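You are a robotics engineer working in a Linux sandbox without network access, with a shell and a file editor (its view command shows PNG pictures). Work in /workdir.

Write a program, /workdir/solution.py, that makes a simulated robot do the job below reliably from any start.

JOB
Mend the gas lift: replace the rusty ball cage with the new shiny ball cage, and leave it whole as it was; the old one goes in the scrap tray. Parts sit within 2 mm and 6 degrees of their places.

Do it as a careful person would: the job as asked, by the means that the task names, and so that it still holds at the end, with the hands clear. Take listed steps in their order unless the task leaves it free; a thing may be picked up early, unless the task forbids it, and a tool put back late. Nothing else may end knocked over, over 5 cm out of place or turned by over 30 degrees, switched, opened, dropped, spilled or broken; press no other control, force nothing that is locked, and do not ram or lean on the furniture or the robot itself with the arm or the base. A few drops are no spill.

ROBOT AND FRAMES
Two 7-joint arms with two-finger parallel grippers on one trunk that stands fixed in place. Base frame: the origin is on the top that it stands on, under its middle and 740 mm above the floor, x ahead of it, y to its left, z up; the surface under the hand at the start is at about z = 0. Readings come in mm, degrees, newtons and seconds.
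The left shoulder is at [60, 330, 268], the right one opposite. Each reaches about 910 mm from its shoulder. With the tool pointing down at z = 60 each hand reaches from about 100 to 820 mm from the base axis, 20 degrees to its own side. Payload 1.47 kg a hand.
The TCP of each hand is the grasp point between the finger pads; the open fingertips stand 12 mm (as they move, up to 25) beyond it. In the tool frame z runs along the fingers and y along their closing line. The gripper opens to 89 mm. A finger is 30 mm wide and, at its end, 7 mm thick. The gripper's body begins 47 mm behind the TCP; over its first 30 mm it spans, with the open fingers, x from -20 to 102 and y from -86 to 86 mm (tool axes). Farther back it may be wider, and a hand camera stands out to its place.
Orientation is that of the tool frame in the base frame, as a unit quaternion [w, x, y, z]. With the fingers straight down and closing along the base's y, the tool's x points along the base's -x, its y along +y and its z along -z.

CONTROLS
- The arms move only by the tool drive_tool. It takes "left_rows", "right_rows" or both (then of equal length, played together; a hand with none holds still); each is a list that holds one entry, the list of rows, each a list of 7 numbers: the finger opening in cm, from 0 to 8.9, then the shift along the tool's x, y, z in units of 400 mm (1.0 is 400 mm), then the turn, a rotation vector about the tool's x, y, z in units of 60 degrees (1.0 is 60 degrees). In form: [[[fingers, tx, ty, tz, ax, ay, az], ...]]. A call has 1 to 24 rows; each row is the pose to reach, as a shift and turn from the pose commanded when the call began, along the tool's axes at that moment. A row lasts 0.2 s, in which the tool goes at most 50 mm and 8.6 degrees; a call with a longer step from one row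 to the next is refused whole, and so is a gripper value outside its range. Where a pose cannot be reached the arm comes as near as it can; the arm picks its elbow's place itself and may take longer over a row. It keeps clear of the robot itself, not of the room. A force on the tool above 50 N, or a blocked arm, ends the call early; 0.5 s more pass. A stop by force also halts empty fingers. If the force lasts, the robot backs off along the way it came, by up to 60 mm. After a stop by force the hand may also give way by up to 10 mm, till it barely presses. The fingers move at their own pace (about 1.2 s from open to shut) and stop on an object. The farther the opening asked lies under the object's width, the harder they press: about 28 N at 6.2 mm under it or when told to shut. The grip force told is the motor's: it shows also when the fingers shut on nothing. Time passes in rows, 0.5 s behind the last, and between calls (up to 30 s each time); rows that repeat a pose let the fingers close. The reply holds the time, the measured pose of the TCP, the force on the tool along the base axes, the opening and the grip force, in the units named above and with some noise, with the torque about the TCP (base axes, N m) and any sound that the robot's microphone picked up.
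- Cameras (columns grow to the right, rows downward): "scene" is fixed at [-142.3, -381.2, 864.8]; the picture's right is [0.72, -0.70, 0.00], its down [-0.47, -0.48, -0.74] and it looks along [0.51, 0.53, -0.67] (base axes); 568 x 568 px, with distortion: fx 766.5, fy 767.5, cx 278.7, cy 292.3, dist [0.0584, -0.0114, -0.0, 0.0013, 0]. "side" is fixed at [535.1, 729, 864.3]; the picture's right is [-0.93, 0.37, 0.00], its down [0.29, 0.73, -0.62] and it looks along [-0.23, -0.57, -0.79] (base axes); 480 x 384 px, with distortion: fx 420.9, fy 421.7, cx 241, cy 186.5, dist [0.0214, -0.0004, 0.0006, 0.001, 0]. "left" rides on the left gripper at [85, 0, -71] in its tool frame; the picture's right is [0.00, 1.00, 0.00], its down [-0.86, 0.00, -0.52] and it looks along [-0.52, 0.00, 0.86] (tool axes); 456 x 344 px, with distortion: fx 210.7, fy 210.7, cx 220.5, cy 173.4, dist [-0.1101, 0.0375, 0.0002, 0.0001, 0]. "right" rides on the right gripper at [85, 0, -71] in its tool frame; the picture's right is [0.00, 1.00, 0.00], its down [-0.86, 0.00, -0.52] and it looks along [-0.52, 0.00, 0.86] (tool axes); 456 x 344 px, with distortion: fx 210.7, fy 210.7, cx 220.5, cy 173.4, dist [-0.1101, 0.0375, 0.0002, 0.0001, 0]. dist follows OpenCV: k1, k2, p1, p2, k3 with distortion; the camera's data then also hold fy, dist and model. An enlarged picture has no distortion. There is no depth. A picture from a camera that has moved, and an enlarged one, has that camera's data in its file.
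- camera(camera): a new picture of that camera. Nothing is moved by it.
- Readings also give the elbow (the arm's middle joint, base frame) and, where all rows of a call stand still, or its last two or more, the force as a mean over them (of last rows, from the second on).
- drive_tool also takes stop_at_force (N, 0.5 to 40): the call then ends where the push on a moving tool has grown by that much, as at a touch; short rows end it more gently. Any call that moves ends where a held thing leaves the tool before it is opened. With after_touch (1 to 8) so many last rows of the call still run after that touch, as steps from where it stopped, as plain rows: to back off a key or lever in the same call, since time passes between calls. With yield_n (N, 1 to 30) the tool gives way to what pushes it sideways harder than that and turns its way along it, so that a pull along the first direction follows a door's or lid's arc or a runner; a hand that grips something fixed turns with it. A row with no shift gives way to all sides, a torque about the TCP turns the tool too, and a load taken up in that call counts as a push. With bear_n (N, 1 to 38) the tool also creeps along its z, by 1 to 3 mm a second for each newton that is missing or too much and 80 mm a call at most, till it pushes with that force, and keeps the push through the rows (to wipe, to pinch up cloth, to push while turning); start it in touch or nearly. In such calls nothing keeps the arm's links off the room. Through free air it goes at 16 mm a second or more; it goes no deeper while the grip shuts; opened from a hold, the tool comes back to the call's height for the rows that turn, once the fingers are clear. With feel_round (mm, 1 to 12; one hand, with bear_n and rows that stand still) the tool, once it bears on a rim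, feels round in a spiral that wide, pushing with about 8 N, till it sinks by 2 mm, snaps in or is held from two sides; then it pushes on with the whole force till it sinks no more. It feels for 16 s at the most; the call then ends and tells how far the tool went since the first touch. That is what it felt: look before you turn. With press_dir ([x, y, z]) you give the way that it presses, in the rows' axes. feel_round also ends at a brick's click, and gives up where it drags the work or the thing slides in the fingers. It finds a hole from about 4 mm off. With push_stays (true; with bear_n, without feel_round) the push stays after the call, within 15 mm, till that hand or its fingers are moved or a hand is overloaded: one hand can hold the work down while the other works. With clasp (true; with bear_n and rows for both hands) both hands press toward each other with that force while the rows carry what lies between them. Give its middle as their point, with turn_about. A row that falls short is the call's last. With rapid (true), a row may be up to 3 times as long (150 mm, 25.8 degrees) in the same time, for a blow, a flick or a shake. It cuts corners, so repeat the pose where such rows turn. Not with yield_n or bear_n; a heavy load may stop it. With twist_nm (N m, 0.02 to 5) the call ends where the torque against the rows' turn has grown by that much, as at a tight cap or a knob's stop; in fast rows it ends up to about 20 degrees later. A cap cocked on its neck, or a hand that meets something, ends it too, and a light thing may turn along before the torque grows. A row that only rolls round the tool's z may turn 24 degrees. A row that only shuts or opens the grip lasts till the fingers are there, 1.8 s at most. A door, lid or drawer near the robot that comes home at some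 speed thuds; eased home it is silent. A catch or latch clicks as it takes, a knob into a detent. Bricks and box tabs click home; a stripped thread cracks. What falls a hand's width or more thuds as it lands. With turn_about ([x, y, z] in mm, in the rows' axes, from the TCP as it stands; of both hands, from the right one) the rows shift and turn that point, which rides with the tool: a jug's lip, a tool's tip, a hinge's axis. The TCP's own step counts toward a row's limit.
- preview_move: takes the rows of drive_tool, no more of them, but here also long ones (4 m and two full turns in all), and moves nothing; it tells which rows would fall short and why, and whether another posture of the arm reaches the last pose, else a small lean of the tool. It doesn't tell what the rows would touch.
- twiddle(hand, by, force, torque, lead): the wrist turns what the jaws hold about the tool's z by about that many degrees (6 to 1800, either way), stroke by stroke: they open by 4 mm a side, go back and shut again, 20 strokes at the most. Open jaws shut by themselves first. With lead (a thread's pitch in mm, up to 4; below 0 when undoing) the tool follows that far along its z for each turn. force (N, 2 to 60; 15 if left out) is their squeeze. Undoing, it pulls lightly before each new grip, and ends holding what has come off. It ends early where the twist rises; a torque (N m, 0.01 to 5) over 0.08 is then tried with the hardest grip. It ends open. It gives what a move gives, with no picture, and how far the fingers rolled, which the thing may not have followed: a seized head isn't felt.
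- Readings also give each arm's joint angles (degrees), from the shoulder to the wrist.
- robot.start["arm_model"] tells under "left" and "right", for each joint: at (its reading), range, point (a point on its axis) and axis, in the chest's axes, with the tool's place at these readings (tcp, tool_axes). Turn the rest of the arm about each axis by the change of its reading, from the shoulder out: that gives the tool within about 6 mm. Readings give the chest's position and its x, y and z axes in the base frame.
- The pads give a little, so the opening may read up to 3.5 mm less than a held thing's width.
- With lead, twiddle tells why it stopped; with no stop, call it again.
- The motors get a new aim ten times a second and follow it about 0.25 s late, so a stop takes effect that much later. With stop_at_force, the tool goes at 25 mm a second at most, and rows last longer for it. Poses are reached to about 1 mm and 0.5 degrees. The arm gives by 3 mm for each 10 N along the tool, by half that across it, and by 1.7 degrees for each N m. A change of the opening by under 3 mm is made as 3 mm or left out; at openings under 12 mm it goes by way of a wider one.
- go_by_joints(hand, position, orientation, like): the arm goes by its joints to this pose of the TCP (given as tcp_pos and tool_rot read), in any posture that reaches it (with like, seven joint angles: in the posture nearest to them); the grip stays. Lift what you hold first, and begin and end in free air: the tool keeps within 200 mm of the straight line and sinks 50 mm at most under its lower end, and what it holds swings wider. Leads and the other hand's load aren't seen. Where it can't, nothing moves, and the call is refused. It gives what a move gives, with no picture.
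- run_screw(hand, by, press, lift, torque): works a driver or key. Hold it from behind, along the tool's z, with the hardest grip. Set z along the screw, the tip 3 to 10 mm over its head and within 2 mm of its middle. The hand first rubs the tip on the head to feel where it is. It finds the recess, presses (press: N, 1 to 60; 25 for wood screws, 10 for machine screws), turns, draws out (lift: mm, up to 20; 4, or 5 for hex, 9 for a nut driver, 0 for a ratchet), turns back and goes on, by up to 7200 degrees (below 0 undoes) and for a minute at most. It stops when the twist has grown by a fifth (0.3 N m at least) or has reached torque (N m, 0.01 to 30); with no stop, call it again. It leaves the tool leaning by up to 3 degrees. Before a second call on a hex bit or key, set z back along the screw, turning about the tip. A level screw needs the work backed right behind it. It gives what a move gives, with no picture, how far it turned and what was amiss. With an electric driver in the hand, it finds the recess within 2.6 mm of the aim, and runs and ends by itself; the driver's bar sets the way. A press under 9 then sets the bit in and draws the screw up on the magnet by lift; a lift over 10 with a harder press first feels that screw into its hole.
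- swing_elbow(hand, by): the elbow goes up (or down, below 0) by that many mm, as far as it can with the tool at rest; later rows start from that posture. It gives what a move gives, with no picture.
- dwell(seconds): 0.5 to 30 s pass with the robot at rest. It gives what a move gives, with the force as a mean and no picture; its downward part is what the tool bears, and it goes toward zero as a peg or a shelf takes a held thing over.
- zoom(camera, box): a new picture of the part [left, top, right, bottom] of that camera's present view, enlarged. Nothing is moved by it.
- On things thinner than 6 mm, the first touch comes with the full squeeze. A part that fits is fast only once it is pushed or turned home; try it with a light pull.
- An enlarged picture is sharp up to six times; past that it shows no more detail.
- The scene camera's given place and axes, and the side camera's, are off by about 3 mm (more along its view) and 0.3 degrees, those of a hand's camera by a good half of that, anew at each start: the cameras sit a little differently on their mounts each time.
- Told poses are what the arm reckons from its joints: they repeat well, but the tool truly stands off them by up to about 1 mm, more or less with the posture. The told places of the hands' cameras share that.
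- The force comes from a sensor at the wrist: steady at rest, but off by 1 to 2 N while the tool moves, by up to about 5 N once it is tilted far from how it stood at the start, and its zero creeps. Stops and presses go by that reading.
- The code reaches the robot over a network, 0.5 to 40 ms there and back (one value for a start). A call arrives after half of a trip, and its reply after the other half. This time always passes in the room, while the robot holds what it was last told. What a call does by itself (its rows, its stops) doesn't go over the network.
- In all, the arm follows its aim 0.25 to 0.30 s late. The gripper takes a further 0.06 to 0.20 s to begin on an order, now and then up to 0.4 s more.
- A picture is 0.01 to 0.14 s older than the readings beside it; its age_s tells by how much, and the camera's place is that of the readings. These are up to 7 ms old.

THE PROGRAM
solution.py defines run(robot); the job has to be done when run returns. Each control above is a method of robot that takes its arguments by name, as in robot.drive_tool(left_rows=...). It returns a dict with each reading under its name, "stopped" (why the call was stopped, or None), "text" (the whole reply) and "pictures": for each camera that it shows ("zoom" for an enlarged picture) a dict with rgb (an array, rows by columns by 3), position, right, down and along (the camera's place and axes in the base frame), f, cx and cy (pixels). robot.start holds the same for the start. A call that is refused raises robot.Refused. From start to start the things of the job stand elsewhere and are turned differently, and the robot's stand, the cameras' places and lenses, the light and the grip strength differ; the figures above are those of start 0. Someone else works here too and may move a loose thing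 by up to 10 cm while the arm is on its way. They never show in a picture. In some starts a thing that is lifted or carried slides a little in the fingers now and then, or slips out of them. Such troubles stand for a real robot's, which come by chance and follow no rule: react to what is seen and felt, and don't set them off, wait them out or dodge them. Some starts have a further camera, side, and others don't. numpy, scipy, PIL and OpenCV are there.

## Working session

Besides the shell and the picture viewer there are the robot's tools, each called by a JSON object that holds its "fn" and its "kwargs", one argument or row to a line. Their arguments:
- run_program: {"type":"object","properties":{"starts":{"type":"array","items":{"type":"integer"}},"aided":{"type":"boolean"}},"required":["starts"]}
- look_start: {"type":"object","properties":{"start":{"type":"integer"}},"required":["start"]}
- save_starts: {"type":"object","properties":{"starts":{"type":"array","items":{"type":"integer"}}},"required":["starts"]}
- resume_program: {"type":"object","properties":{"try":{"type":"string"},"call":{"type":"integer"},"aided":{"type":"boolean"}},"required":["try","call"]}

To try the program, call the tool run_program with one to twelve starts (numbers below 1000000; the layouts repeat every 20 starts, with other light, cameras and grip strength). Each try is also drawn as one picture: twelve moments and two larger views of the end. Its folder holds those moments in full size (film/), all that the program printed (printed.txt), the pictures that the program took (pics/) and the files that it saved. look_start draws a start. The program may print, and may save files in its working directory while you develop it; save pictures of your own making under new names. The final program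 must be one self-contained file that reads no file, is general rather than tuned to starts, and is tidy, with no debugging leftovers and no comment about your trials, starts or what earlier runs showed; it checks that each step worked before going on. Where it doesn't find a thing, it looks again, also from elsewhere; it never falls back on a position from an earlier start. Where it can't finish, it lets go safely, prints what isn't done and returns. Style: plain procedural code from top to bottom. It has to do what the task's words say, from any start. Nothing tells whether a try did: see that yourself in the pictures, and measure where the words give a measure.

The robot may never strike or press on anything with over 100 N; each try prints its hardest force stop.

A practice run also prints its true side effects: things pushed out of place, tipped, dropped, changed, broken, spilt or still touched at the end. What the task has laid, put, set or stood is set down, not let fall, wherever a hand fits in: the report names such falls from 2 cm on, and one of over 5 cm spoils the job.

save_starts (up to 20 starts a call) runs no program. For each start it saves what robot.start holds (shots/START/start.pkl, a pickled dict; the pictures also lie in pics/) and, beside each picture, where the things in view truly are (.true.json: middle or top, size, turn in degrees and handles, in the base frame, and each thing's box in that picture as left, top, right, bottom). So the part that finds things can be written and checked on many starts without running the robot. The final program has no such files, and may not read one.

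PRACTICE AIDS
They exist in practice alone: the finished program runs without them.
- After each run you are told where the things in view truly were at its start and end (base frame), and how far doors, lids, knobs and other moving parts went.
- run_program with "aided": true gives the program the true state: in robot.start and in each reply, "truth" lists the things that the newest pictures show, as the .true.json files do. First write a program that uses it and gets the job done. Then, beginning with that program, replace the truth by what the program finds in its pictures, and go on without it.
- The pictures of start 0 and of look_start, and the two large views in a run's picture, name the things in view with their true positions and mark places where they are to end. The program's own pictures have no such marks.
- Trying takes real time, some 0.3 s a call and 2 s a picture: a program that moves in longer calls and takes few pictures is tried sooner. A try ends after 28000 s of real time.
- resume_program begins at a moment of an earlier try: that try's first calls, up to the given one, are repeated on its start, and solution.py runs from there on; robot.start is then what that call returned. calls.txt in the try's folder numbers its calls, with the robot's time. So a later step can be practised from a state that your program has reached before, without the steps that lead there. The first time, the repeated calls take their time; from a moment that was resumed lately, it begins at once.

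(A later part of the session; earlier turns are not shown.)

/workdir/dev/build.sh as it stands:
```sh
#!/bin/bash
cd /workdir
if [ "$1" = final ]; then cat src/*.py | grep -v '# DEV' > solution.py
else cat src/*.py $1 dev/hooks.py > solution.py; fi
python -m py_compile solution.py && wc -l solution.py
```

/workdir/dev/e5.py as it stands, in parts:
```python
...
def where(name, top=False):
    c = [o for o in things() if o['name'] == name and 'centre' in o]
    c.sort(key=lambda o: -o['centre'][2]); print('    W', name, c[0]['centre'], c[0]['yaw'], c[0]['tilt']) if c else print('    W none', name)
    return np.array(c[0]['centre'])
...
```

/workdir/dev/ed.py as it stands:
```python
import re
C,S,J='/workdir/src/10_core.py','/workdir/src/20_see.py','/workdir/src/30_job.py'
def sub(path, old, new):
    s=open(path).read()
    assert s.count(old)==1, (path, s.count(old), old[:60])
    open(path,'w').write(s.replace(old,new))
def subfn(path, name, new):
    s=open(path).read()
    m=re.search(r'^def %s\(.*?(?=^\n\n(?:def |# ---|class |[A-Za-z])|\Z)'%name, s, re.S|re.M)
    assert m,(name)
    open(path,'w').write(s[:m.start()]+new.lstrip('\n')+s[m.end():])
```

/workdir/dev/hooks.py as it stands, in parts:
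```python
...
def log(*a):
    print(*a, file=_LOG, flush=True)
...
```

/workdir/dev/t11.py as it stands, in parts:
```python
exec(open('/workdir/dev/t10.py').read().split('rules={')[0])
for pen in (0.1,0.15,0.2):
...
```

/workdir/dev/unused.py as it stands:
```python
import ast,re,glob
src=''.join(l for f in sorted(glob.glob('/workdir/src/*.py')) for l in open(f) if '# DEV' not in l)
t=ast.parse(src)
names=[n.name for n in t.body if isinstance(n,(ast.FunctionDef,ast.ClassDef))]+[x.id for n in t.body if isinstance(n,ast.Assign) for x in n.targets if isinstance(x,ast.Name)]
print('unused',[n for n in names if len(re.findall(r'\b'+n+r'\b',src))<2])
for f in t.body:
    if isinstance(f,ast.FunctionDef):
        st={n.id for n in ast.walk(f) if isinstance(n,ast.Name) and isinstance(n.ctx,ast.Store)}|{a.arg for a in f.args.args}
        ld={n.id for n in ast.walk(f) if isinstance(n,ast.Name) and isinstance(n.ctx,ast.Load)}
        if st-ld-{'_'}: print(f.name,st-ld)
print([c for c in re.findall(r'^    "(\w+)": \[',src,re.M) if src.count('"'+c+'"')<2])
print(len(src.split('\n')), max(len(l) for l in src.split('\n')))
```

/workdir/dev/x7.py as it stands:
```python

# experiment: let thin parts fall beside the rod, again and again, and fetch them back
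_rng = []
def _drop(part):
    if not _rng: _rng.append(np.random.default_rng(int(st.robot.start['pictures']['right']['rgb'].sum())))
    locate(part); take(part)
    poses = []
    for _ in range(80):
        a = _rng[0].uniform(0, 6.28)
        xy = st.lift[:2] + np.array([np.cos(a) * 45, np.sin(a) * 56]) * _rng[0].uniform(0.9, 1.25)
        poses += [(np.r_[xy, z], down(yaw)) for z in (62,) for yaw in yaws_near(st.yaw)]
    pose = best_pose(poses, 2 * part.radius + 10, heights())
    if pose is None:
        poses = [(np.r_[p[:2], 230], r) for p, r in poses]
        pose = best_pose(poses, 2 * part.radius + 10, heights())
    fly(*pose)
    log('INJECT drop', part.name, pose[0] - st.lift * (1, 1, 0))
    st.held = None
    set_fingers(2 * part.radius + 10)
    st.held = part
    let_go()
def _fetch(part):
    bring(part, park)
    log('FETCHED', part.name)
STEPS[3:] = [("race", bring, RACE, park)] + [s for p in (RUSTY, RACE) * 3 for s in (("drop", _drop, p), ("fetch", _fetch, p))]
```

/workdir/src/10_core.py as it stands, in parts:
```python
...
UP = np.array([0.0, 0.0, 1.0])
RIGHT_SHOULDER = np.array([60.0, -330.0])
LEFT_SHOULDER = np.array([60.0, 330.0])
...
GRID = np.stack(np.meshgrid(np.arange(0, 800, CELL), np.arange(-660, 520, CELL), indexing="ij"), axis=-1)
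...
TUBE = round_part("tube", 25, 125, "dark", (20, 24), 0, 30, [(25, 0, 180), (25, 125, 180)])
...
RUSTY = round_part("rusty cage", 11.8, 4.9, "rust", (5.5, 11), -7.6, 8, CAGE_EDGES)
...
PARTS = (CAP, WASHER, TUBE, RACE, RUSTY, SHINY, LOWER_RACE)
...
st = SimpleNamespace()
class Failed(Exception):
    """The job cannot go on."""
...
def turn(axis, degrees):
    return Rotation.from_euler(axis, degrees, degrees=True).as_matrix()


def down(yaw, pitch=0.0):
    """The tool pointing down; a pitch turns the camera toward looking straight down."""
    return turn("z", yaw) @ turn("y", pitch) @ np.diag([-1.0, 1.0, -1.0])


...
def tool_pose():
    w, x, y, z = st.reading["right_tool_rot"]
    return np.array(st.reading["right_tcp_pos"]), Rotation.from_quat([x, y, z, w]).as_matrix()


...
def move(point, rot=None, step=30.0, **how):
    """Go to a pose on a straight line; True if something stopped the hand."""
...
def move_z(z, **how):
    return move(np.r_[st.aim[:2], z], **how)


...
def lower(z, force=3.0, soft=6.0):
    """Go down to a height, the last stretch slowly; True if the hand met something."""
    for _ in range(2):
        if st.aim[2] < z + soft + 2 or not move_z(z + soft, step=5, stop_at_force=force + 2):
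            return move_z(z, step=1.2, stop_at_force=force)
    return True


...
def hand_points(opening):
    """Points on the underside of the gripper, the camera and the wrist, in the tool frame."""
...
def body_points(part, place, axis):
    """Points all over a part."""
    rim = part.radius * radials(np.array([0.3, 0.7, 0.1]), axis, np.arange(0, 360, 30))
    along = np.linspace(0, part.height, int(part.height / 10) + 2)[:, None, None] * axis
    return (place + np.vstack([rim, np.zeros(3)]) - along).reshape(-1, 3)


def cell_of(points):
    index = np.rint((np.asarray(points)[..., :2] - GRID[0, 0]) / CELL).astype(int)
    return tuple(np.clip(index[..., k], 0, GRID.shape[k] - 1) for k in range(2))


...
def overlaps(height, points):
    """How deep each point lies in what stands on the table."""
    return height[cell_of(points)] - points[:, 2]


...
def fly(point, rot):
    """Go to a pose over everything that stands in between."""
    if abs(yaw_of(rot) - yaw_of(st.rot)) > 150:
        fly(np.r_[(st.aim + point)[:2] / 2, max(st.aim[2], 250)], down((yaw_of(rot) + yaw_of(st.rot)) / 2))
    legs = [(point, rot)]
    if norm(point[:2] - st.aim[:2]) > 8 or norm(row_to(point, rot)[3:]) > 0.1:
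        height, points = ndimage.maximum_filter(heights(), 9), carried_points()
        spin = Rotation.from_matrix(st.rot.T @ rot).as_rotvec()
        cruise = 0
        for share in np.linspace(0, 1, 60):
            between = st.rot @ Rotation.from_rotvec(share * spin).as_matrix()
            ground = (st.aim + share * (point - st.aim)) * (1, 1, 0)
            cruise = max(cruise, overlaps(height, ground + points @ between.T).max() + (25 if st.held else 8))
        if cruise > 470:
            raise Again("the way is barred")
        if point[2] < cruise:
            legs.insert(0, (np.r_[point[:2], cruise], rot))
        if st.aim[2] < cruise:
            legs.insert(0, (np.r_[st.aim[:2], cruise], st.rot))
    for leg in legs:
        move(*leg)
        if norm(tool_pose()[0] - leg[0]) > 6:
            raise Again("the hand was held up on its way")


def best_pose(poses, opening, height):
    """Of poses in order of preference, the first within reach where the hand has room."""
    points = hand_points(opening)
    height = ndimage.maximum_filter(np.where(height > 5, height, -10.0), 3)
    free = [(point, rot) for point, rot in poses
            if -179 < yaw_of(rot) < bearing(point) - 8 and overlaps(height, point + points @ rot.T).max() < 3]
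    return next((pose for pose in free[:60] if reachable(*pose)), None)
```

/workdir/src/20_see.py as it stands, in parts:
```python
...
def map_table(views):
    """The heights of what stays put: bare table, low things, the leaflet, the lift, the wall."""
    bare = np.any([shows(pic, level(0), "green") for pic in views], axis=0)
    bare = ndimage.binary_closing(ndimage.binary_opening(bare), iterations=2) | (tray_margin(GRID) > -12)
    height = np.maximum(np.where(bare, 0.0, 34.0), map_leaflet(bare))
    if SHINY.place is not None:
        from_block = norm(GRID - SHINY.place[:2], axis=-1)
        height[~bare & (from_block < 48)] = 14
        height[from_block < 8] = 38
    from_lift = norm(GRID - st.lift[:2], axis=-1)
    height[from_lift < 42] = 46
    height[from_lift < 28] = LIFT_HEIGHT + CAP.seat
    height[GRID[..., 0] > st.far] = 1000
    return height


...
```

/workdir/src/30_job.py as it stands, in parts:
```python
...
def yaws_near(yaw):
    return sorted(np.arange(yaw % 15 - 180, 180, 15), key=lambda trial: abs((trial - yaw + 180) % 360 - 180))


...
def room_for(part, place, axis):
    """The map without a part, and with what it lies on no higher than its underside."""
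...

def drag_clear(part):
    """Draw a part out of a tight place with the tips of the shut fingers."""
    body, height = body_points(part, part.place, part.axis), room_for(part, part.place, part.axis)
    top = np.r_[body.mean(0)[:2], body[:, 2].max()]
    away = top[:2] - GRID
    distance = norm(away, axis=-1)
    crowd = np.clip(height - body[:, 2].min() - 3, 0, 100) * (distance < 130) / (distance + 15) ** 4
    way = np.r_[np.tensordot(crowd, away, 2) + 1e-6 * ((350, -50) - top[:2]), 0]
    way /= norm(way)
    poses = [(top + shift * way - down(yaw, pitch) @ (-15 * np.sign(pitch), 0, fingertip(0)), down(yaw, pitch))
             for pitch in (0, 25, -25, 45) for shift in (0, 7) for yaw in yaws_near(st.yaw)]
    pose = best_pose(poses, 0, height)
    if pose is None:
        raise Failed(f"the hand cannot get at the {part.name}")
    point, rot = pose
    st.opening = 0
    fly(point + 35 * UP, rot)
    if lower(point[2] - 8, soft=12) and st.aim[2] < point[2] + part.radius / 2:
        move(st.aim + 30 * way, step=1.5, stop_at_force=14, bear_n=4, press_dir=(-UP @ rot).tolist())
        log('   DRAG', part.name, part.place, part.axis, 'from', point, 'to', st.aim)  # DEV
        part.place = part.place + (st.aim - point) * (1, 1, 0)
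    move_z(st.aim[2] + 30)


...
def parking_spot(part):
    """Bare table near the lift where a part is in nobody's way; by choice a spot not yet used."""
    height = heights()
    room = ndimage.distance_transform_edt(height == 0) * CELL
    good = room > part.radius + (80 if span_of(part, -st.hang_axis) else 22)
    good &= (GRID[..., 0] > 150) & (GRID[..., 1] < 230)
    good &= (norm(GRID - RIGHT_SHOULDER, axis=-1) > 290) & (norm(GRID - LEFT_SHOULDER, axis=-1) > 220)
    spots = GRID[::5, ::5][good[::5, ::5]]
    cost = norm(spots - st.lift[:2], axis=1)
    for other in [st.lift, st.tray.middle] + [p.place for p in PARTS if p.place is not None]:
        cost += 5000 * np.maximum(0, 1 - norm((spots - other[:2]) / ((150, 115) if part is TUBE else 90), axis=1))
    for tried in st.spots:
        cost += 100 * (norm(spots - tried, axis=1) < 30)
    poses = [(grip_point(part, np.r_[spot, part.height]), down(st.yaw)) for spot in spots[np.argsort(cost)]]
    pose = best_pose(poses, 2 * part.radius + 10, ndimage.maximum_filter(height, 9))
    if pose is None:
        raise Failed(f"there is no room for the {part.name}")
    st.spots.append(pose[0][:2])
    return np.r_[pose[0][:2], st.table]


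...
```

```bash
cd /workdir; cp -r src dev/src_v5; python - <<'E'
import sys; sys.path.insert(0,'/workdir/dev')
from ed import *
subfn(J,'drag_clear','''def drag_pose(top, way, height):
    """A pose of the shut fingers on a point, with room for the hand all along a way; None if none."""
    swept = np.max([height[cell_of(GRID + share * way[:2])] for share in np.linspace(0, 1, 7)], axis=0)
    poses = []
    for lean in (0, 20, 35):
        for yaw in yaws_near(st.yaw):
            rot = Rotation.from_rotvec(lean * np.cross(UP, way) / norm(way), degrees=True).as_matrix() @ down(yaw)
            points = hand_points(0) @ rot.T
            poses.append((top - points[points[:, 2] < points[:, 2].min() + 2].mean(0), rot))
    return best_pose(poses, 0, swept)


def drag_clear(part):
    """Draw a part out of a tight place with the tips of the shut fingers."""
    body, height = body_points(part, part.place, part.axis), room_for(part, part.place, part.axis)
    top = np.r_[body.mean(0)[:2], body[:, 2].max()]
    away = top[:2] - GRID
    distance = norm(away, axis=-1)
    crowd = np.clip(height - body[:, 2].min() - 3, 0, 100) * (distance < 130) / (distance + 15) ** 4
    clear = np.r_[np.tensordot(crowd, away, 2) + 1e-6 * ((350, -50) - top[:2]), 0]
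    for veer in (0, 30, -30, 60, -60):
        way = 30 * turn("z", veer) @ clear / norm(clear)
        pose = drag_pose(top + way / 10, way, height)
        if pose:
            break
    else:
        raise Failed(f"the hand cannot get at the {part.name}")
    point, rot = pose
    st.opening = 0
    fly(point + 35 * UP, rot)
    if lower(point[2] - 12, soft=22) and st.aim[2] < point[2] + 10:
        move(st.aim + way, step=1.5, stop_at_force=10, bear_n=4, press_dir=(-UP @ rot).tolist())
        log('   DRAG', part.name, part.place, part.axis, 'from', point, 'to', st.aim, 'veer', veer)  # DEV
        part.place = part.place + (st.aim - point) * (1, 1, 0)
    move_z(st.aim[2] + 30)
''')
sub(S,'''    height[from_lift < 42] = 46
''','''    height[~bare & (from_lift < 80)] = 13
    height[from_lift < 42] = 46
''')
sub(C,'''    """Go to a pose over everything that stands in between."""
''','''    """Go to a pose over everything that stands in between."""
    if norm(tool_pose()[0] - st.aim) > 3:
        st.aim, st.rot = tool_pose()
''')
sub(J,'''    good &= (GRID[..., 0] > 150) & (GRID[..., 1] < 230)
    good &= (norm(GRID - RIGHT_SHOULDER, axis=-1) > 290) & (norm(GRID - LEFT_SHOULDER, axis=-1) > 220)
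''','''    good &= (GRID[..., 0] > 150) & (GRID[..., 1] < 230) & (norm(GRID - LEFT_SHOULDER, axis=-1) > 220)
    reach = norm(GRID - RIGHT_SHOULDER, axis=-1)
    good &= (reach > 290) & (reach < (615 if part is TUBE else 700))
''')
E
dev/build.sh dev/x7.py; python dev/unused.py
```

```text
1314 solution.py
unused []
[]
1219 115
```

{"fn": "run_program", "kwargs": {
  "starts": [183,187,191,196,184,190],
  "aided": true
}}

```text
start 183: the program ran to its end; ended at 357 s after 329 calls; force stops 0; side effects: gl cage old was dropped, not set down; picture: runs/044_start183/film.png
truly, at the start (base frame, mm): shiny ball cage middle [305.0, -130.0, 25.0], turned -90.0 degrees; lift tube middle [375.0, 0.0, 107.0], turned -90.0 degrees; end washer middle [375.0, 0.0, 171.0], turned -90.0 degrees; retaining cap middle [375.0, 0.0, 183.0], turned -90.0 degrees; scrap tray top [345.0, -252.0, 4.0], turned -85.0 degrees; scrap tray middle [345.0, -252.0, 13.0], turned -85.0 degrees; leaflet middle [627.0, 5.0, 133.0], turned -75.0 degrees
truly, at the end (base frame, mm): rubber buffer middle [375.0, 0.0, 145.0], turned -91.0 degrees; bearing race middle [375.0, 0.0, 156.0], turned -91.0 degrees; shiny ball cage middle [305.0, -130.0, 25.0], turned -90.0 degrees; bearing race middle [461.0, 51.0, 19.0], turned -172.0 degrees; lift tube middle [321.0, 109.0, 63.0], turned -89.0 degrees; end washer middle [322.0, 109.0, 127.0], turned -89.0 degrees; retaining cap middle [461.0, 50.0, 9.0], turned -89.0 degrees; rusty ball cage middle [334.0, 36.0, 11.0], turned -42.0 degrees; scrap tray top [345.0, -252.0, 4.0], turned -85.0 degrees; leaflet middle [627.0, 5.0, 133.0], turned -75.0 degrees; scrap tray middle [345.0, -252.0, 13.0], turned -85.0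 degrees
Once more: the rusty cage lay in a tight place.
Once more: the rusty cage lay in a tight place.
Once more: the fingers met something above the rusty cage.
Once more: the upper race lay in a tight place.
Stopped: the hand cannot get at the rusty cage. Not done: fetch, drop, fetch, drop, fetch, drop, fetch.

start 187: the program ran to its end; ended at 160 s after 153 calls; force stops 0; side effects: gl cage old was dropped, not set down; picture: runs/044_start187/film.png
truly, at the start (base frame, mm): shiny ball cage middle [305.0, -80.0, 25.0], turned -90.0 degrees; lift tube middle [375.0, 50.0, 107.0], turned -90.0 degrees; end washer middle [375.0, 50.0, 171.0], turned -90.0 degrees; retaining cap middle [375.0, 50.0, 183.0], turned -90.0 degrees; scrap tray top [426.0, -129.0, 4.0], turned -122.0 degrees; leaflet middle [665.0, 134.0, 133.0], turned -91.0 degrees
truly, at the end (base frame, mm): rubber buffer middle [375.0, 50.0, 145.0], turned -76.0 degrees; bearing race middle [375.0, 50.0, 156.0], turned -90.0 degrees; shiny ball cage middle [305.0, -80.0, 25.0], turned -90.0 degrees; bearing race middle [266.0, 51.0, 19.0], turned -90.0 degrees; lift tube middle [319.0, 160.0, 63.0], turned -89.0 degrees; end washer middle [319.0, 160.0, 127.0], turned -89.0 degrees; retaining cap middle [268.0, 51.0, 9.0], turned -90.0 degrees; rusty ball cage middle [371.0, -2.0, 11.0], turned -79.0 degrees; scrap tray top [426.0, -129.0, 4.0], turned -122.0 degrees; scrap tray middle [426.0, -129.0, 13.0], turned -122.0 degrees; leaflet middle [665.0, 134.0, 133.0], turned -91.0 degrees
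Once more: the rusty cage did not come free.
Stopped: the hand cannot get at the rusty cage. Not done: fetch, drop, fetch, drop, fetch, drop, fetch, drop, fetch, drop, fetch.

start 191: the program ran to its end; ended at 377 s after 331 calls; force stops 0; side effects: gl cage old was dropped, not set down; picture: runs/044_start191/film.png
truly, at the start (base frame, mm): shiny ball cage middle [255.0, -30.0, 25.0], turned -90.0 degrees; lift tube middle [325.0, 100.0, 107.0], turned -90.0 degrees; end washer middle [325.0, 100.0, 171.0], turned -90.0 degrees; retaining cap middle [325.0, 100.0, 183.0], turned -90.0 degrees; scrap tray top [300.0, -143.0, 4.0], turned -94.0 degrees; leaflet middle [610.0, 30.0, 133.0], turned -93.0 degrees; scrap tray middle [300.0, -143.0, 13.0], turned -94.0 degrees
truly, at the end (base frame, mm): rubber buffer middle [325.0, 100.0, 145.0], turned -92.0 degrees; bearing race middle [325.0, 100.0, 156.0], turned -92.0 degrees; shiny ball cage middle [255.0, -30.0, 25.0], turned -90.0 degrees; bearing race middle [415.0, 151.0, 19.0], turned -51.0 degrees; lift tube middle [266.0, 211.0, 63.0], turned -90.0 degrees; end washer middle [266.0, 211.0, 127.0], turned -90.0 degrees; retaining cap middle [416.0, 151.0, 9.0], turned -89.0 degrees; rusty ball cage middle [308.0, 150.0, 11.0], turned 37.0 degrees; scrap tray top [300.0, -143.0, 4.0], turned -94.0 degrees; leaflet middle [610.0, 30.0, 133.0], turned -93.0 degrees; scrap tray middle [300.0, -143.0, 13.0], turned -94.0 degrees
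Once more: the rusty cage lay in a tight place.
Once more: the rusty cage lay in a tight place.
Stopped: the hand cannot get at the rusty cage. Not done: fetch, drop, fetch, drop, fetch, drop, fetch.

start 196: the program ran to its end; ended at 507 s after 479 calls; force stops 0; side effects: none; picture: runs/044_start196/film.png
truly, at the start (base frame, mm): shiny ball cage middle [255.0, 20.0, 25.0], turned -90.0 degrees; lift tube middle [325.0, 150.0, 107.0], turned -90.0 degrees; end washer middle [325.0, 150.0, 171.0], turned -90.0 degrees; retaining cap middle [325.0, 150.0, 183.0], turned -90.0 degrees; scrap tray top [307.0, -127.0, 4.0], turned -119.0 degrees; scrap tray middle [307.0, -127.0, 13.0], turned -119.0 degrees
truly, at the end (base frame, mm): shiny ball cage middle [255.0, 20.0, 25.0], turned -90.0 degrees; bearing race middle [426.0, 99.0, 13.0], turned -156.0 degrees; lift tube middle [172.0, 129.0, 63.0], turned -90.0 degrees; end washer middle [172.0, 129.0, 127.0], turned -91.0 degrees; retaining cap middle [342.0, 49.0, 9.0], turned -89.0 degrees; rusty ball cage middle [412.0, 210.0, 3.0], turned 76.0 degrees; scrap tray top [307.0, -127.0, 4.0], turned -119.0 degrees; leaflet middle [589.0, 111.0, 133.0], turned -101.0 degrees; scrap tray middle [307.0, -127.0, 13.0], turned -119.0 degrees
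Once more: the rusty cage did not come free.
Once more: the rusty cage did not come free.
Once more: the rusty cage lay in a tight place.
Once more: the upper race lay in a tight place.
Once more: the upper race lay in a tight place.
Once more: the fingers missed the upper race.
Once more: the upper race slipped out of the fingers.
Once more: the upper race slipped out of the fingers.
Stopped: the upper race was not found within reach. Not done: fetch, drop, fetch, drop, fetch, drop, fetch, drop, fetch.

start 184: the program ran to its end; ended at 321 s after 291 calls; force stops 0; side effects: none; picture: runs/044_start184/film.png
truly, at the start (base frame, mm): shiny ball cage middle [305.0, -180.0, 25.0], turned -90.0 degrees; lift tube middle [375.0, -50.0, 107.0], turned -90.0 degrees; end washer middle [375.0, -50.0, 171.0], turned -90.0 degrees; retaining cap middle [375.0, -50.0, 183.0], turned -90.0 degrees; scrap tray top [265.0, -317.0, 4.0], turned -75.0 degrees; scrap tray middle [265.0, -317.0, 13.0], turned -75.0 degrees
truly, at the end (base frame, mm): rubber buffer middle [375.0, -49.0, 145.0], turned -89.0 degrees; bearing race middle [375.0, -50.0, 156.0], turned -89.0 degrees; shiny ball cage middle [305.0, -180.0, 25.0], turned -90.0 degrees; bearing race middle [322.0, 21.0, 1.0], turned 78.0 degrees; lift tube middle [321.0, 61.0, 63.0], turned -90.0 degrees; end washer middle [321.0, 61.0, 127.0], turned -90.0 degrees; retaining cap middle [392.0, -150.0, 9.0], turned -90.0 degrees; rusty ball cage middle [270.0, -39.0, 3.0], turned -98.0 degrees; scrap tray top [265.0, -317.0, 4.0], turned -75.0 degrees; leaflet middle [568.0, 60.0, 133.0], turned -87.0 degrees; scrap tray middle [265.0, -317.0, 13.0], turned -75.0 degrees
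Once more: the rusty cage lay in a tight place.
Once more: the rusty cage lay in a tight place.
Stopped: the upper race was not found within reach. Not done: fetch, drop, fetch, drop, fetch, drop, fetch, drop, fetch.

start 190: the program ran to its end; ended at 687 s after 627 calls; force stops 0; side effects: none; picture: runs/044_start190/film.png
truly, at the start (base frame, mm): shiny ball cage middle [205.0, 70.0, 25.0], turned -90.0 degrees; lift tube middle [275.0, 200.0, 107.0], turned -90.0 degrees; end washer middle [275.0, 200.0, 171.0], turned -90.0 degrees; retaining cap middle [275.0, 200.0, 183.0], turned -90.0 degrees; scrap tray top [175.0, -66.0, 4.0], turned -118.0 degrees; leaflet middle [535.0, 210.0, 133.0], turned -81.0 degrees
truly, at the end (base frame, mm): 
Once more: the rusty cage did not come free.
Once more: the rusty cage lay in a tight place.
Once more: the upper race lay in a tight place.
Once more: the upper race slipped out of the fingers.
Once more: the upper race slipped out of the fingers.
Once more: the upper race slipped out of the fingers.
Once more: the upper race slipped out of the fingers.
Once more: the upper race slipped out of the fingers.
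Once more: the upper race lay in a tight place.
Once more: the upper race slipped out of the fingers.
Once more: the fingers missed the upper race.
Once more: the hand was held up on its way.
Stopped: the hand cannot get at the upper race. Not done: fetch, drop, fetch, drop, fetch.
```

```bash
cd /workdir; for s in 183 187 191 190; do grep -B3 FAILED runs/044_start$s/log.txt | cut -c1-200; done; cat > /tmp/t.py <<'E'
import numpy as np
src=''.join(open(f'/workdir/src/{n}').read() for n in('10_core.py','20_see.py','30_job.py'))
exec(src)
def log(*a):pass
from PIL import Image
m=np.array(Image.open('runs/044_start187/map.png')).astype(float)
st.fixed=(m/255)**2*270+0.4*(m>0)
st.lift=np.array([375,50,169.8]);st.yaw=-7.5;st.tray=SimpleNamespace(middle=np.array([426,-129.]),yaw=-32)
for p in PARTS:p.place=None;p.axis=UP
RUSTY.place=np.array([371,-2,13.])
h=room_for(RUSTY,RUSTY.place,UP)
H=ndimage.maximum_filter(np.where(h>5,h,-10.),3)
way=np.array([0,-30.,0]);top=RUSTY.place+way/10
for lean in(20,35,45):
  for yaw in (-7.5,-37.5,-97.5,-172.5,-142.5):
    rot=Rotation.from_rotvec(lean*np.cross(UP,way)/30,degrees=True).as_matrix()@down(yaw)
    P=hand_points(0);pts=P@rot.T
    pt=top-pts[pts[:,2]<pts[:,2].min()+2].mean(0)
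    o=overlaps(H,pt+pts);i=o.argmax()
    print(lean,yaw,round(o.max(),1),P[i],(pt+pts[i]-st.lift*(1,1,0)).round(),(o>3).sum())
E
python /tmp/t.py
```

```text
#326 [354.2] attempt>bring>locate>inspect>hover>fly>drive r p=[333.1, 37.4, 109.8] ypr=[-37.4   0.1  -0. ] F=[-0.2, -0.1, -0.3] g=33.3/0.0 J=[ 115   16  -63  128   20   46 -104]
#327   pic p053 attempt>bring>locate>inspect>hover
   FIT p053 rusty cage guess=[332.7   37.43  12.8 ] got=[332.56  37.28  12.8 ] axis=[0. 0. 1.] sharp=0.99 col=1.00
FAILED the hand cannot get at the rusty cage
#150 [156.6] attempt>bring>locate>inspect>hover>fly>drive r p=[373.4, -3.6, 225.2] ypr=[-7.5 -0.1  0.2] F=[0.1, -0.5, 0.2] g=33.2/0.0 J=[  25   -3   21  121    1   62 -127]
#151   pic p030 attempt>bring>locate>inspect>hover
   FIT p030 rusty cage guess=[372.79  -2.77  12.55] got=[372.47  -2.74  12.89] axis=[0. 0. 1.] sharp=1.00 col=1.00
FAILED the hand cannot get at the rusty cage
#328 [374.4] attempt>bring>locate>inspect>hover>fly>drive r p=[309.2, 146.3, 224.6] ypr=[-7.3  0.   0.2] F=[-0.1, -0.5, 0.6] g=33.3/0.2 J=[  28   16   38  101  -10   66 -103]
#329   pic p068 attempt>bring>locate>inspect>hover
   FIT p068 rusty cage guess=[309.62 146.5   12.21] got=[312.27 150.19  12.19] axis=[0. 0. 1.] sharp=0.94 col=1.00
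FAILED the hand cannot get at the rusty cage
#624 [683.9] attempt>bring>locate>inspect>hover>fly>drive r p=[274.6, 253.0, 152.6] ypr=[-112.5   -0.3   -0. ] F=[0.9, 0.5, -0.7] g=35.9/0.0 J=[61 34 12 83 -7 64  6]
#625   pic p124 attempt>bring>locate>inspect>hover
   FIT p124 upper race guess=[274.94 252.78   8.7 ] got=[276.64 253.83   9.84] axis=[0. 0. 1.] sharp=1.00 col=0.94
FAILED the hand cannot get at the upper race
20 -7.5 136.2 [ 5.  30.  -7.5] [ -4. -30.  56.] 14
20 -37.5 155.5 [ 5.  16.  10.5] [ -5. -30.  37.] 23
20 -97.5 169.5 [15.   8.  24.5] [  8. -28.  23.] 23
20 -172.5 136.2 [  5.  -30.   -7.5] [ -4. -30.  56.] 14
20 -142.5 168.7 [15.  -8.  24.5] [ 10. -26.  24.] 22
35 -7.5 24.8 [-15.    8.   24.5] [  8. -43.  21.] 6
35 -37.5 70.6 [ 40.  60. -47.] [ -6. -24. 122.] 13
35 -97.5 162.3 [15.  -0.  24.5] [ -0. -31.  30.] 17
35 -172.5 24.1 [-5.  -8.  24.5] [ -6. -42.  22.] 6
35 -142.5 70.6 [ 40. -60. -47.] [ -2. -24. 122.] 13
45 -7.5 22.9 [-15.    8.   24.5] [  8. -45.  23.] 3
45 -37.5 20.1 [ 5.  -0.  24.5] [-15. -42.  26.] 7
45 -97.5 46.8 [102.   0. -47.] [ 11. -24. 146.] 10
45 -172.5 22.0 [-5.  -8.  24.5] [ -6. -44.  24.] 4
45 -142.5 20.1 [ 5.  -0.  24.5] [  7. -42.  26.] 7
```

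```bash
cd /workdir; sed -n '/INJECT drop upper race/,$p' runs/044_start190/log.txt | grep -v -E "preview| pic p|hover>fly|let_go|hang " | cut -c1-215 | sed -E 's/J=\[[^]]*\]//; s/attempt>bring>//' | head -90
```

```text
INJECT drop upper race [ 36.09 -28.45 230.  ]
#219 [245.2] attempt>set_fingers>drive r p=[308.5, 171.4, 229.6] ypr=[-7.8  0.   0. ] F=[0.0, -0.2, -0.4] g=35.6/0.3 
   FIT p039 upper race guess=[308.86 171.37  15.5 ] got=[305.36 169.47  15.85] axis=[0. 0. 1.] sharp=0.13 col=0.02
   FIT p039 upper race guess=[309.4  171.37  20.63] got=[304.94 167.94  22.82] axis=[-0.8 -0.   0.6] sharp=0.19 col=0.04
   FIT p040 upper race guess=[308.86 171.37  15.5 ] got=[308.31 154.59  29.1 ] axis=[0. 0. 1.] sharp=0.20 col=0.17
   FIT p040 upper race guess=[309.4  171.37  20.63] got=[300.24 158.36  34.5 ] axis=[-0.87 -0.05  0.49] sharp=0.32 col=0.24
   FIT p041 upper race guess=[308.86 171.37  15.5 ] got=[315.25 161.79  44.72] axis=[0. 0. 1.] sharp=0.53 col=0.62
   FIT p041 upper race guess=[309.4  171.37  20.63] got=[314.83 161.3   43.01] axis=[0.14 0.27 0.95] sharp=0.49 col=0.63
#235 [269.1] locate>search>surveys>survey>fly>drive r p=[299.2, -99.6, 369.8] ypr=[-0.2 24.8 -0.1] F=[0.1, 0.3, -0.8] g=88.9/0.1 
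   FIT p043 upper race guess=[356.   126.     2.04] got=[346.5  114.41  36.02] axis=[0. 0. 1.] sharp=0.62 col=0.01
   FIT p043 upper race guess=[356.54 126.     7.17] got=[351.53 131.2    3.92] axis=[ 0.38 -0.58  0.72] sharp=0.57 col=0.00
   FIT p044 upper race guess=[288.   402.     2.04] got=[292.98 393.25  17.22] axis=[0. 0. 1.] sharp=0.30 col=0.01
   FIT p044 upper race guess=[288.54 402.     7.17] got=[280.99 369.87  24.16] axis=[-0.86 -0.47  0.18] sharp=0.38 col=0.01
   FIT p045 upper race guess=[368.    70.     2.04] got=[366.4   40.74  48.29] axis=[0. 0. 1.] sharp=0.23 col=0.82
   FIT p045 upper race guess=[368.54  70.     7.17] got=[357.17  45.82  37.36] axis=[-0.17 -0.38  0.91] sharp=0.25 col=0.83
   FIT p046 upper race guess=[304.   332.     2.04] got=[308.4  322.35   2.2 ] axis=[0. 0. 1.] sharp=0.27 col=0.10
   FIT p046 upper race guess=[304.54 332.     7.17] got=[304.66 307.65  22.67] axis=[-0.63 -0.4   0.66] sharp=0.41 col=0.10
   FIT p047 upper race guess=[392.    52.     2.04] got=[367.95  37.74  48.04] axis=[0. 0. 1.] sharp=0.26 col=0.82
   FIT p047 upper race guess=[392.54  52.     7.17] got=[369.14  33.2   40.33] axis=[-0.37 -0.22  0.9 ] sharp=0.27 col=0.82
   FIT p048 upper race guess=[262.   334.     2.04] got=[275.53 326.21  26.63] axis=[0. 0. 1.] sharp=0.30 col=0.61
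   FIT p048 upper race guess=[262.54 334.     7.17] got=[275.01 305.81  39.18] axis=[0.33 0.18 0.93] sharp=0.45 col=0.73
#244 [277.8] locate>search>surveys>survey>fly>drive r p=[299.5, 130.8, 369.6] ypr=[-0.2 24.8 -0.1] F=[0.0, -0.2, -0.2] g=88.9/0.1 
   FIT p050 upper race guess=[354.   128.     2.04] got=[348.68 126.13  34.64] axis=[0. 0. 1.] sharp=0.57 col=0.00
   FIT p050 upper race guess=[354.54 128.     7.17] got=[347.59 125.73  21.65] axis=[-0.19 -0.1   0.98] sharp=0.55 col=0.02
   FIT p051 upper race guess=[290.   244.     2.04] got=[299.98 237.14  49.47] axis=[0. 0. 1.] sharp=0.50 col=0.17
   FIT p051 upper race guess=[290.54 244.     7.17] got=[300.36 238.03  45.48] axis=[-0.19 -0.27  0.94] sharp=0.56 col=0.18
   FIT p052 upper race guess=[382.   -54.     2.04] got=[364.71 -25.72  48.23] axis=[0. 0. 1.] sharp=0.23 col=0.84
   FIT p052 upper race guess=[382.54 -54.     7.17] got=[367.14 -28.39  39.32] axis=[-0.43  0.55  0.71] sharp=0.30 col=0.83
   FIT p053 upper race guess=[340.   164.     2.04] got=[342.35 166.75  -3.98] axis=[0. 0. 1.] sharp=1.00 col=1.00
   FIT p054 upper race guess=[342.35 166.75  -3.98] got=[343.79 166.78   1.49] axis=[0. 0. 1.] sharp=0.98 col=1.00
   FIT p055 upper race guess=[343.79 166.78   1.49] got=[344.12 166.81   1.62] axis=[0. 0. 1.] sharp=0.94 col=1.00
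#260 [293.2] take>grip>drag_clear>fly>drive r p=[343.4, 167.0, 187.1] ypr=[-172.4    0.3    0.1] F=[0.3, 0.1, -0.7] g=0.0/22.5 
#261 [296.0] take>grip>drag_clear>fly>drive r p=[348.0, 168.1, 187.5] ypr=[-98.4   5.5 -19. ] F=[0.2, 0.1, 0.0] g=0.0/23.0 
#262 [297.8] take>grip>drag_clear>fly>drive r p=[348.1, 167.8, 62.3] ypr=[-98.5   5.4 -19. ] F=[0.0, -0.1, -0.1] g=0.0/22.6 
#263 [299.7] take>grip>drag_clear>lower>move_z>drive r p=[347.8, 167.9, 37.1] ypr=[-98.5   5.4 -19. ] F=[0.2, -0.4, -0.2] g=0.0/22.1 
#264 [302.5] take>grip>drag_clear>lower>move_z>drive r p=[348.3, 167.8, 28.2] ypr=[-98.5   5.4 -19. ] F=[0.4, 0.2, 0.8] g=0.0/22.8  STOP stopped in row 11 (right hand): t
#265 [307.5] take>grip>drag_clear>drive r p=[375.2, 155.9, 27.6] ypr=[-98.5   5.5 -19. ] F=[-1.6, 0.4, 4.5] g=0.0/23.3 
   DRAG upper race [344.12 166.81   1.62] [0. 0. 1.] from [347.72 167.93  27.75] to [375.2 155.9  27.6] veer 0
#266 [308.4] take>grip>drag_clear>move_z>drive r p=[375.4, 155.2, 55.9] ypr=[-98.5   5.5 -19. ] F=[0.2, -0.2, -0.2] g=0.0/22.1 
AGAIN the upper race lay in a tight place
   FIT p056 upper race guess=[371.6  154.78   1.62] got=[364.69 154.31   1.94] axis=[0. 0. 1.] sharp=0.94 col=1.00
   FIT p057 upper race guess=[364.69 154.31   1.94] got=[364.92 154.41   1.9 ] axis=[0. 0. 1.] sharp=0.89 col=1.00
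#280 [323.4] take>grip>set_fingers>drive r p=[364.7, 154.1, 60.2] ypr=[37.4  0.  -0.1] F=[0.4, -0.1, -0.3] g=35.9/0.1 
#281 [324.3] take>grip>fly>drive r p=[364.9, 154.1, 50.7] ypr=[37.3  0.  -0.1] F=[0.2, 0.1, -0.5] g=35.9/0.0 
#282 [326.3] take>grip>lower>move_z>drive r p=[364.8, 154.3, 25.2] ypr=[37.4  0.  -0.1] F=[0.7, -0.1, -0.3] g=35.9/0.1 
#283 [327.4] take>grip>lower>move_z>drive r p=[364.8, 154.2, 24.5] ypr=[37.4  0.   0. ] F=[0.6, -0.3, 0.4] g=35.9/0.0  STOP stopped in row 3 (right hand): the forc
#284 [328.3] take>grip>move_z>drive r p=[364.8, 154.4, 24.4] ypr=[37.4  0.   0. ] F=[0.5, -0.8, 2.4] g=35.9/0.1 
#285 [329.9] take>grip>set_fingers>drive r p=[365.5, 154.5, 25.4] ypr=[37.4 -0.1  0.1] F=[0.0, -1.1, 3.4] g=25.5/28.7 
#286 [331.9] take>move_z>drive r p=[365.0, 154.3, 47.7] ypr=[37.4  0.   0. ] F=[0.2, 0.3, -0.7] g=0.0/22.9  STOP stopped in row 6 (right hand): the held thing left
AGAIN the upper race slipped out of the fingers
   FIT p058 upper race guess=[364.39 154.15   2.5 ] got=[366.13 152.71   2.38] axis=[0. 0. 1.] sharp=0.21 col=0.41
   FIT p058 upper race guess=[364.93 154.15   7.63] got=[364.87 151.32   7.49] axis=[-0.41  0.03  0.91] sharp=0.21 col=0.36
   FIT p059 upper race guess=[364.39 154.15   2.5 ] got=[369.76 145.04   1.45] axis=[0. 0. 1.] sharp=0.82 col=0.96
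   FIT p059 upper race guess=[364.93 154.15   7.63] got=[369.1  144.72   2.32] axis=[-0.76 -0.43  0.49] sharp=0.81 col=0.97
   FIT p060 upper race guess=[369.76 145.04   1.45] got=[369.71 145.29   2.  ] axis=[0. 0. 1.] sharp=0.81 col=0.93
   FIT p060 upper race guess=[370.3  145.04   6.57] got=[369.71 145.28   1.71] axis=[-0.82 -0.45  0.35] sharp=0.63 col=0.91
#301 [345.3] take>grip>set_fingers>drive r p=[369.3, 144.9, 61.1] ypr=[22.7  0.   0. ] F=[0.2, 0.1, -0.6] g=35.9/0.1 
#302 [346.3] take>grip>fly>drive r p=[369.6, 145.0, 53.0] ypr=[22.7  0.   0. ] F=[0.5, 0.4, -0.4] g=35.9/0.0 
#303 [348.2] take>grip>lower>move_z>drive r p=[369.8, 145.3, 27.1] ypr=[22.7  0.   0. ] F=[0.2, 0.3, 0.0] g=35.9/0.0 
#304 [349.7] take>grip>lower>move_z>drive r p=[369.5, 145.1, 24.4] ypr=[22.7  0.   0. ] F=[0.4, 0.1, 0.2] g=35.9/0.3  STOP stopped in row 5 (right hand): the force
#305 [350.7] take>grip>move_z>drive r p=[369.5, 145.2, 24.3] ypr=[22.7  0.   0. ] F=[0.0, -0.7, 2.4] g=35.9/0.1 
#306 [351.9] take>grip>set_fingers>drive r p=[369.8, 145.8, 25.2] ypr=[22.6 -0.1  0.1] F=[0.1, -0.9, 3.7] g=25.5/28.0 
#307 [352.6] take>move_z>drive r p=[370.1, 145.5, 26.9] ypr=[22.7  0.   0. ] F=[0.2, -1.0, 3.0] g=0.0/22.5  STOP stopped in row 1 (right hand): the force on the to
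AGAIN the upper race slipped out of the fingers
   FIT p061 upper race guess=[369.98 144.93   2.5 ] got=[368.5  152.43   1.87] axis=[0. 0. 1.] sharp=0.95 col=1.00
   FIT p062 upper race guess=[368.5  152.43   1.87] got=[368.61 152.42   1.94] axis=[0. 0. 1.] sharp=0.94 col=1.00
#319 [362.2] take>grip>set_fingers>drive r p=[368.1, 152.0, 60.9] ypr=[37.1  0.  -0.1] F=[0.3, -0.2, -0.7] g=35.9/0.0 
#320 [363.1] take>grip>fly>drive r p=[368.3, 152.3, 52.3] ypr=[37.1  0.   0. ] F=[0.2, 0.2, -0.2] g=35.9/0.1 
#321 [365.1] take>grip>lower>move_z>drive r p=[368.3, 151.7, 26.1] ypr=[37.1  0.1 -0.1] F=[-0.1, -0.4, -0.1] g=35.9/0.0 
#322 [366.4] take>grip>lower>move_z>drive r p=[368.3, 151.9, 24.5] ypr=[37.1  0.1  0. ] F=[0.2, -0.2, 0.3] g=35.9/0.1  STOP stopped in row 4 (right hand): the forc
#323 [367.3] take>grip>move_z>drive r p=[368.4, 152.1, 24.4] ypr=[37.1  0.   0. ] F=[0.1, -0.4, 2.2] g=35.9/0.0 
#324 [368.9] take>grip>set_fingers>drive r p=[368.5, 152.6, 25.6] ypr=[37.1 -0.1 -0. ] F=[-0.7, -0.5, 3.3] g=25.5/27.7 
#325 [370.0] take>move_z>drive r p=[368.9, 151.9, 40.3] ypr=[37.1  0.   0. ] F=[0.1, 0.2, -0.3] g=0.0/21.6  STOP stopped in row 4 (right hand): the held thing left
AGAIN the upper race slipped out of the fingers
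   FIT p063 upper race guess=[368.96 151.7    2.5 ] got=[371.82 148.08   2.03] axis=[0. 0. 1.] sharp=0.94 col=1.00
   FIT p064 upper race guess=[371.82 148.08   2.03] got=[371.88 148.62   1.77] axis=[0. 0. 1.] sharp=0.94 col=1.00
#337 [379.0] take>grip>set_fingers>drive r p=[371.8, 148.4, 61.9] ypr=[22.5 -0.1 -0. ] F=[0.4, 0.2, -0.7] g=35.9/0.1 
#338 [380.0] take>grip>fly>drive r p=[371.8, 148.4, 52.4] ypr=[22.5  0.   0. ] F=[0.3, 0.0, -0.5] g=35.9/0.1 
#339 [381.9] take>grip>lower>move_z>drive r p=[371.8, 149.3, 26.9] ypr=[22.5  0.   0. ] F=[0.5, 0.1, -0.5] g=35.9/0.2 
#340 [383.4] take>grip>lower>move_z>drive r p=[371.8, 149.5, 24.6] ypr=[22.5  0.   0. ] F=[0.2, 0.3, 0.0] g=35.9/0.0  STOP stopped in row 5 (right hand): the force
#341 [384.4] take>grip>move_z>drive r p=[371.8, 149.5, 24.5] ypr=[22.5  0.   0. ] F=[-0.5, -0.4, 2.0] g=35.9/0.6 
#342 [385.6] take>grip>set_fingers>drive r p=[372.5, 149.7, 25.3] ypr=[22.5 -0.1 -0. ] F=[0.2, -1.0, 3.4] g=25.5/27.6 
#343 [387.4] take>move_z>drive r p=[372.2, 148.9, 48.1] ypr=[22.5  0.   0. ] F=[0.0, 0.4, -0.5] g=0.0/22.6  STOP stopped in row 6 (right hand): the held thing left
AGAIN the upper race slipped out of the fingers
   FIT p065 upper race guess=[371.53 147.81   2.5 ] got=[371.46 144.64   1.62] axis=[0. 0. 1.] sharp=0.21 col=0.41
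   FIT p065 upper race guess=[372.07 147.81   7.63] got=[369.48 142.88   8.17] axis=[-0.35  0.24  0.91] sharp=0.21 col=0.37
   FIT p066 upper race guess=[371.53 147.81   2.5 ] got=[371.45 135.84   1.53] axis=[0. 0. 1.] sharp=0.83 col=0.95
   FIT p066 upper race guess=[372.07 147.81   7.63] got=[373.55 136.38  -2.95] axis=[-0.49 -0.03  0.87] sharp=0.82 col=0.88
   FIT p067 upper race guess=[371.45 135.84   1.53] got=[371.03 136.16   1.98] axis=[0. 0. 1.] sharp=0.81 col=0.90
   FIT p067 upper race guess=[371.99 135.84   6.65] got=[371.1  136.18   1.39] axis=[-0.95 -0.1   0.31] sharp=0.69 col=0.94
```

```bash
cd /workdir; for s in 190 196 183 191; do echo == $s; sed -n '/INJECT drop upper race/,$p' runs/044_start$s/log.txt | grep -E "take>grip>set_fingers.*g=2[0-9]\.|AGAIN|FETCHED|FAILED|INJECT|take>grip>set_fingers.*g=[0-9]\." | cut -c1-215 | sed -E 's/attempt>bring>//; s/take>grip>set_fingers>drive r//' | head -30; done; grep -h -E "grip>set_fingers.*, 2[4-6]\.[0-9]\] .*g=25\.[0-9]/2" runs/03[4-9]*/log.txt runs/04[0-3]*/log.txt | wc -l
```

```text
== 190
INJECT drop upper race [ 36.09 -28.45 230.  ]
AGAIN the upper race lay in a tight place
#285 [329.9]  p=[365.5, 154.5, 25.4] ypr=[37.4 -0.1  0.1] F=[0.0, -1.1, 3.4] g=25.5/28.7 J=[  38   38   23  103  -20   44 -147]
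AGAIN the upper race slipped out of the fingers
#306 [351.9]  p=[369.8, 145.8, 25.2] ypr=[22.6 -0.1  0.1] F=[0.1, -0.9, 3.7] g=25.5/28.0 J=[  38   36   21  104  -18   42 -134]
AGAIN the upper race slipped out of the fingers
#324 [368.9]  p=[368.5, 152.6, 25.6] ypr=[37.1 -0.1 -0. ] F=[-0.7, -0.5, 3.3] g=25.5/27.7 J=[  36   38   24  103  -21   44 -146]
AGAIN the upper race slipped out of the fingers
#342 [385.6]  p=[372.5, 149.7, 25.3] ypr=[22.5 -0.1 -0. ] F=[0.2, -1.0, 3.4] g=25.5/27.6 J=[  38   37   22  103  -19   43 -133]
AGAIN the upper race slipped out of the fingers
#361 [404.2]  p=[371.2, 136.8, 25.3] ypr=[ 7.5 -0.2  0.1] F=[0.0, -0.3, 4.0] g=26.0/26.1 J=[  37   35   21  106  -18   42 -119]
AGAIN the upper race slipped out of the fingers
AGAIN the upper race lay in a tight place
#444 [498.6]  p=[383.0, 176.7, 25.5] ypr=[22.4 -0.3 -0.1] F=[0.1, -0.1, 3.7] g=25.5/28.1 J=[  50   40    9   96   -9   45 -139]
AGAIN the upper race slipped out of the fingers
#460 [513.4]  p=[387.7, 168.8, 26.8] ypr=[22.4 -0.2 -0. ] F=[0.2, -0.6, 1.6] g=0.0/22.2 J=[  48   39   11   96  -10   45 -140] STOP stopped in row 1 (right hand): the held 
AGAIN the fingers missed the upper race
#480 [532.7]  p=[382.8, 186.9, 25.2] ypr=[-37.8   0.    0. ] F=[-0.2, -0.7, 2.4] g=25.2/28.0 J=[ 55  41   4  92  -3  46 -82]
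FETCHED upper race
#509 [562.1] attempt> p=[301.4, -91.0, 25.3] ypr=[-7.3  0.   0. ] F=[0.8, 0.2, 0.1] g=22.9/28.5 J=[  38    2    6  156    0   22 -128]
INJECT drop rusty cage [-34.31 -37.19 230.  ]
#546 [602.7]  p=[191.0, 142.6, 25.3] ypr=[-22.3   0.1  -0. ] F=[0.4, 0.0, 1.4] g=23.1/28.1 J=[ 47  26  27 123 -20  35 -69]
FETCHED rusty cage
#574 [633.8] attempt> p=[345.4, 127.7, 38.3] ypr=[-7.2 -0.1  0. ] F=[0.4, 0.1, -0.4] g=25.2/27.7 J=[  37   31   23  112  -18   41 -103]
AGAIN the hand was held up on its way
#608 [665.6] attempt> p=[346.1, 128.7, 38.5] ypr=[-7.6  0.1 -0. ] F=[0.4, 0.0, -0.8] g=24.7/28.1 J=[  36   31   24  111  -18   41 -102]
INJECT drop upper race [  2.37  52.71 230.  ]
FAILED the hand cannot get at the upper race
== 196
INJECT drop upper race [ 44.2  -18.09 230.  ]
AGAIN the upper race lay in a tight place
AGAIN the upper race lay in a tight place
#352 [369.1]  p=[418.6, 106.7, 26.9] ypr=[ 7.7 -0.4  0.2] F=[-0.2, -1.6, 9.3] g=0.0/16.8 J=[  26   37   28  105  -24   43 -121]
AGAIN the fingers missed the upper race
#372 [387.6]  p=[416.8, 117.8, 25.5] ypr=[22.6 -0.   0.1] F=[-0.6, 1.5, 3.5] g=25.9/23.9 J=[  25   40   31  102  -27   45 -134]
AGAIN the upper race slipped out of the fingers
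#392 [408.5]  p=[413.8, 122.5, 25.4] ypr=[22.3 -0.1  0.1] F=[0.5, 1.0, 2.8] g=25.9/24.0 J=[  24   41   32  102  -29   46 -132]
AGAIN the upper race slipped out of the fingers
FAILED the upper race was not found within reach
== 183
INJECT drop upper race [ -7.18 -62.24 230.  ]
AGAIN the upper race lay in a tight place
#282 [308.9]  p=[354.3, -96.2, 25.0] ypr=[-7.5  0.   0. ] F=[-0.8, -0.8, 4.8] g=25.3/28.1 J=[ 150  -18 -116  147  -35   29 -109]
FETCHED upper race
#311 [339.7] attempt> p=[270.0, 10.4, 25.2] ypr=[-7.6  0.   0.1] F=[-0.2, -0.3, 1.1] g=23.2/28.2 J=[ 115   19  -54  142   32   30 -137]
INJECT drop rusty cage [-40.11  36.47 230.  ]
FAILED the hand cannot get at the rusty cage
== 191
INJECT drop upper race [ 47.83 -29.94 230.  ]
#278 [321.8]  p=[488.8, 75.4, 25.2] ypr=[-7.2 -0.1  0. ] F=[-0.2, 0.2, 3.5] g=25.2/22.5 J=[  26   40   20   98  -18   45 -118]
FETCHED upper race
#307 [350.5] attempt> p=[399.2, 20.1, 25.3] ypr=[-7.9 -0.1  0. ] F=[0.1, -0.1, 1.8] g=22.9/22.6 J=[  22   25   24  124  -18   34 -114]
INJECT drop rusty cage [-17.88  48.2  230.  ]
FAILED the hand cannot get at the rusty cage
10
```

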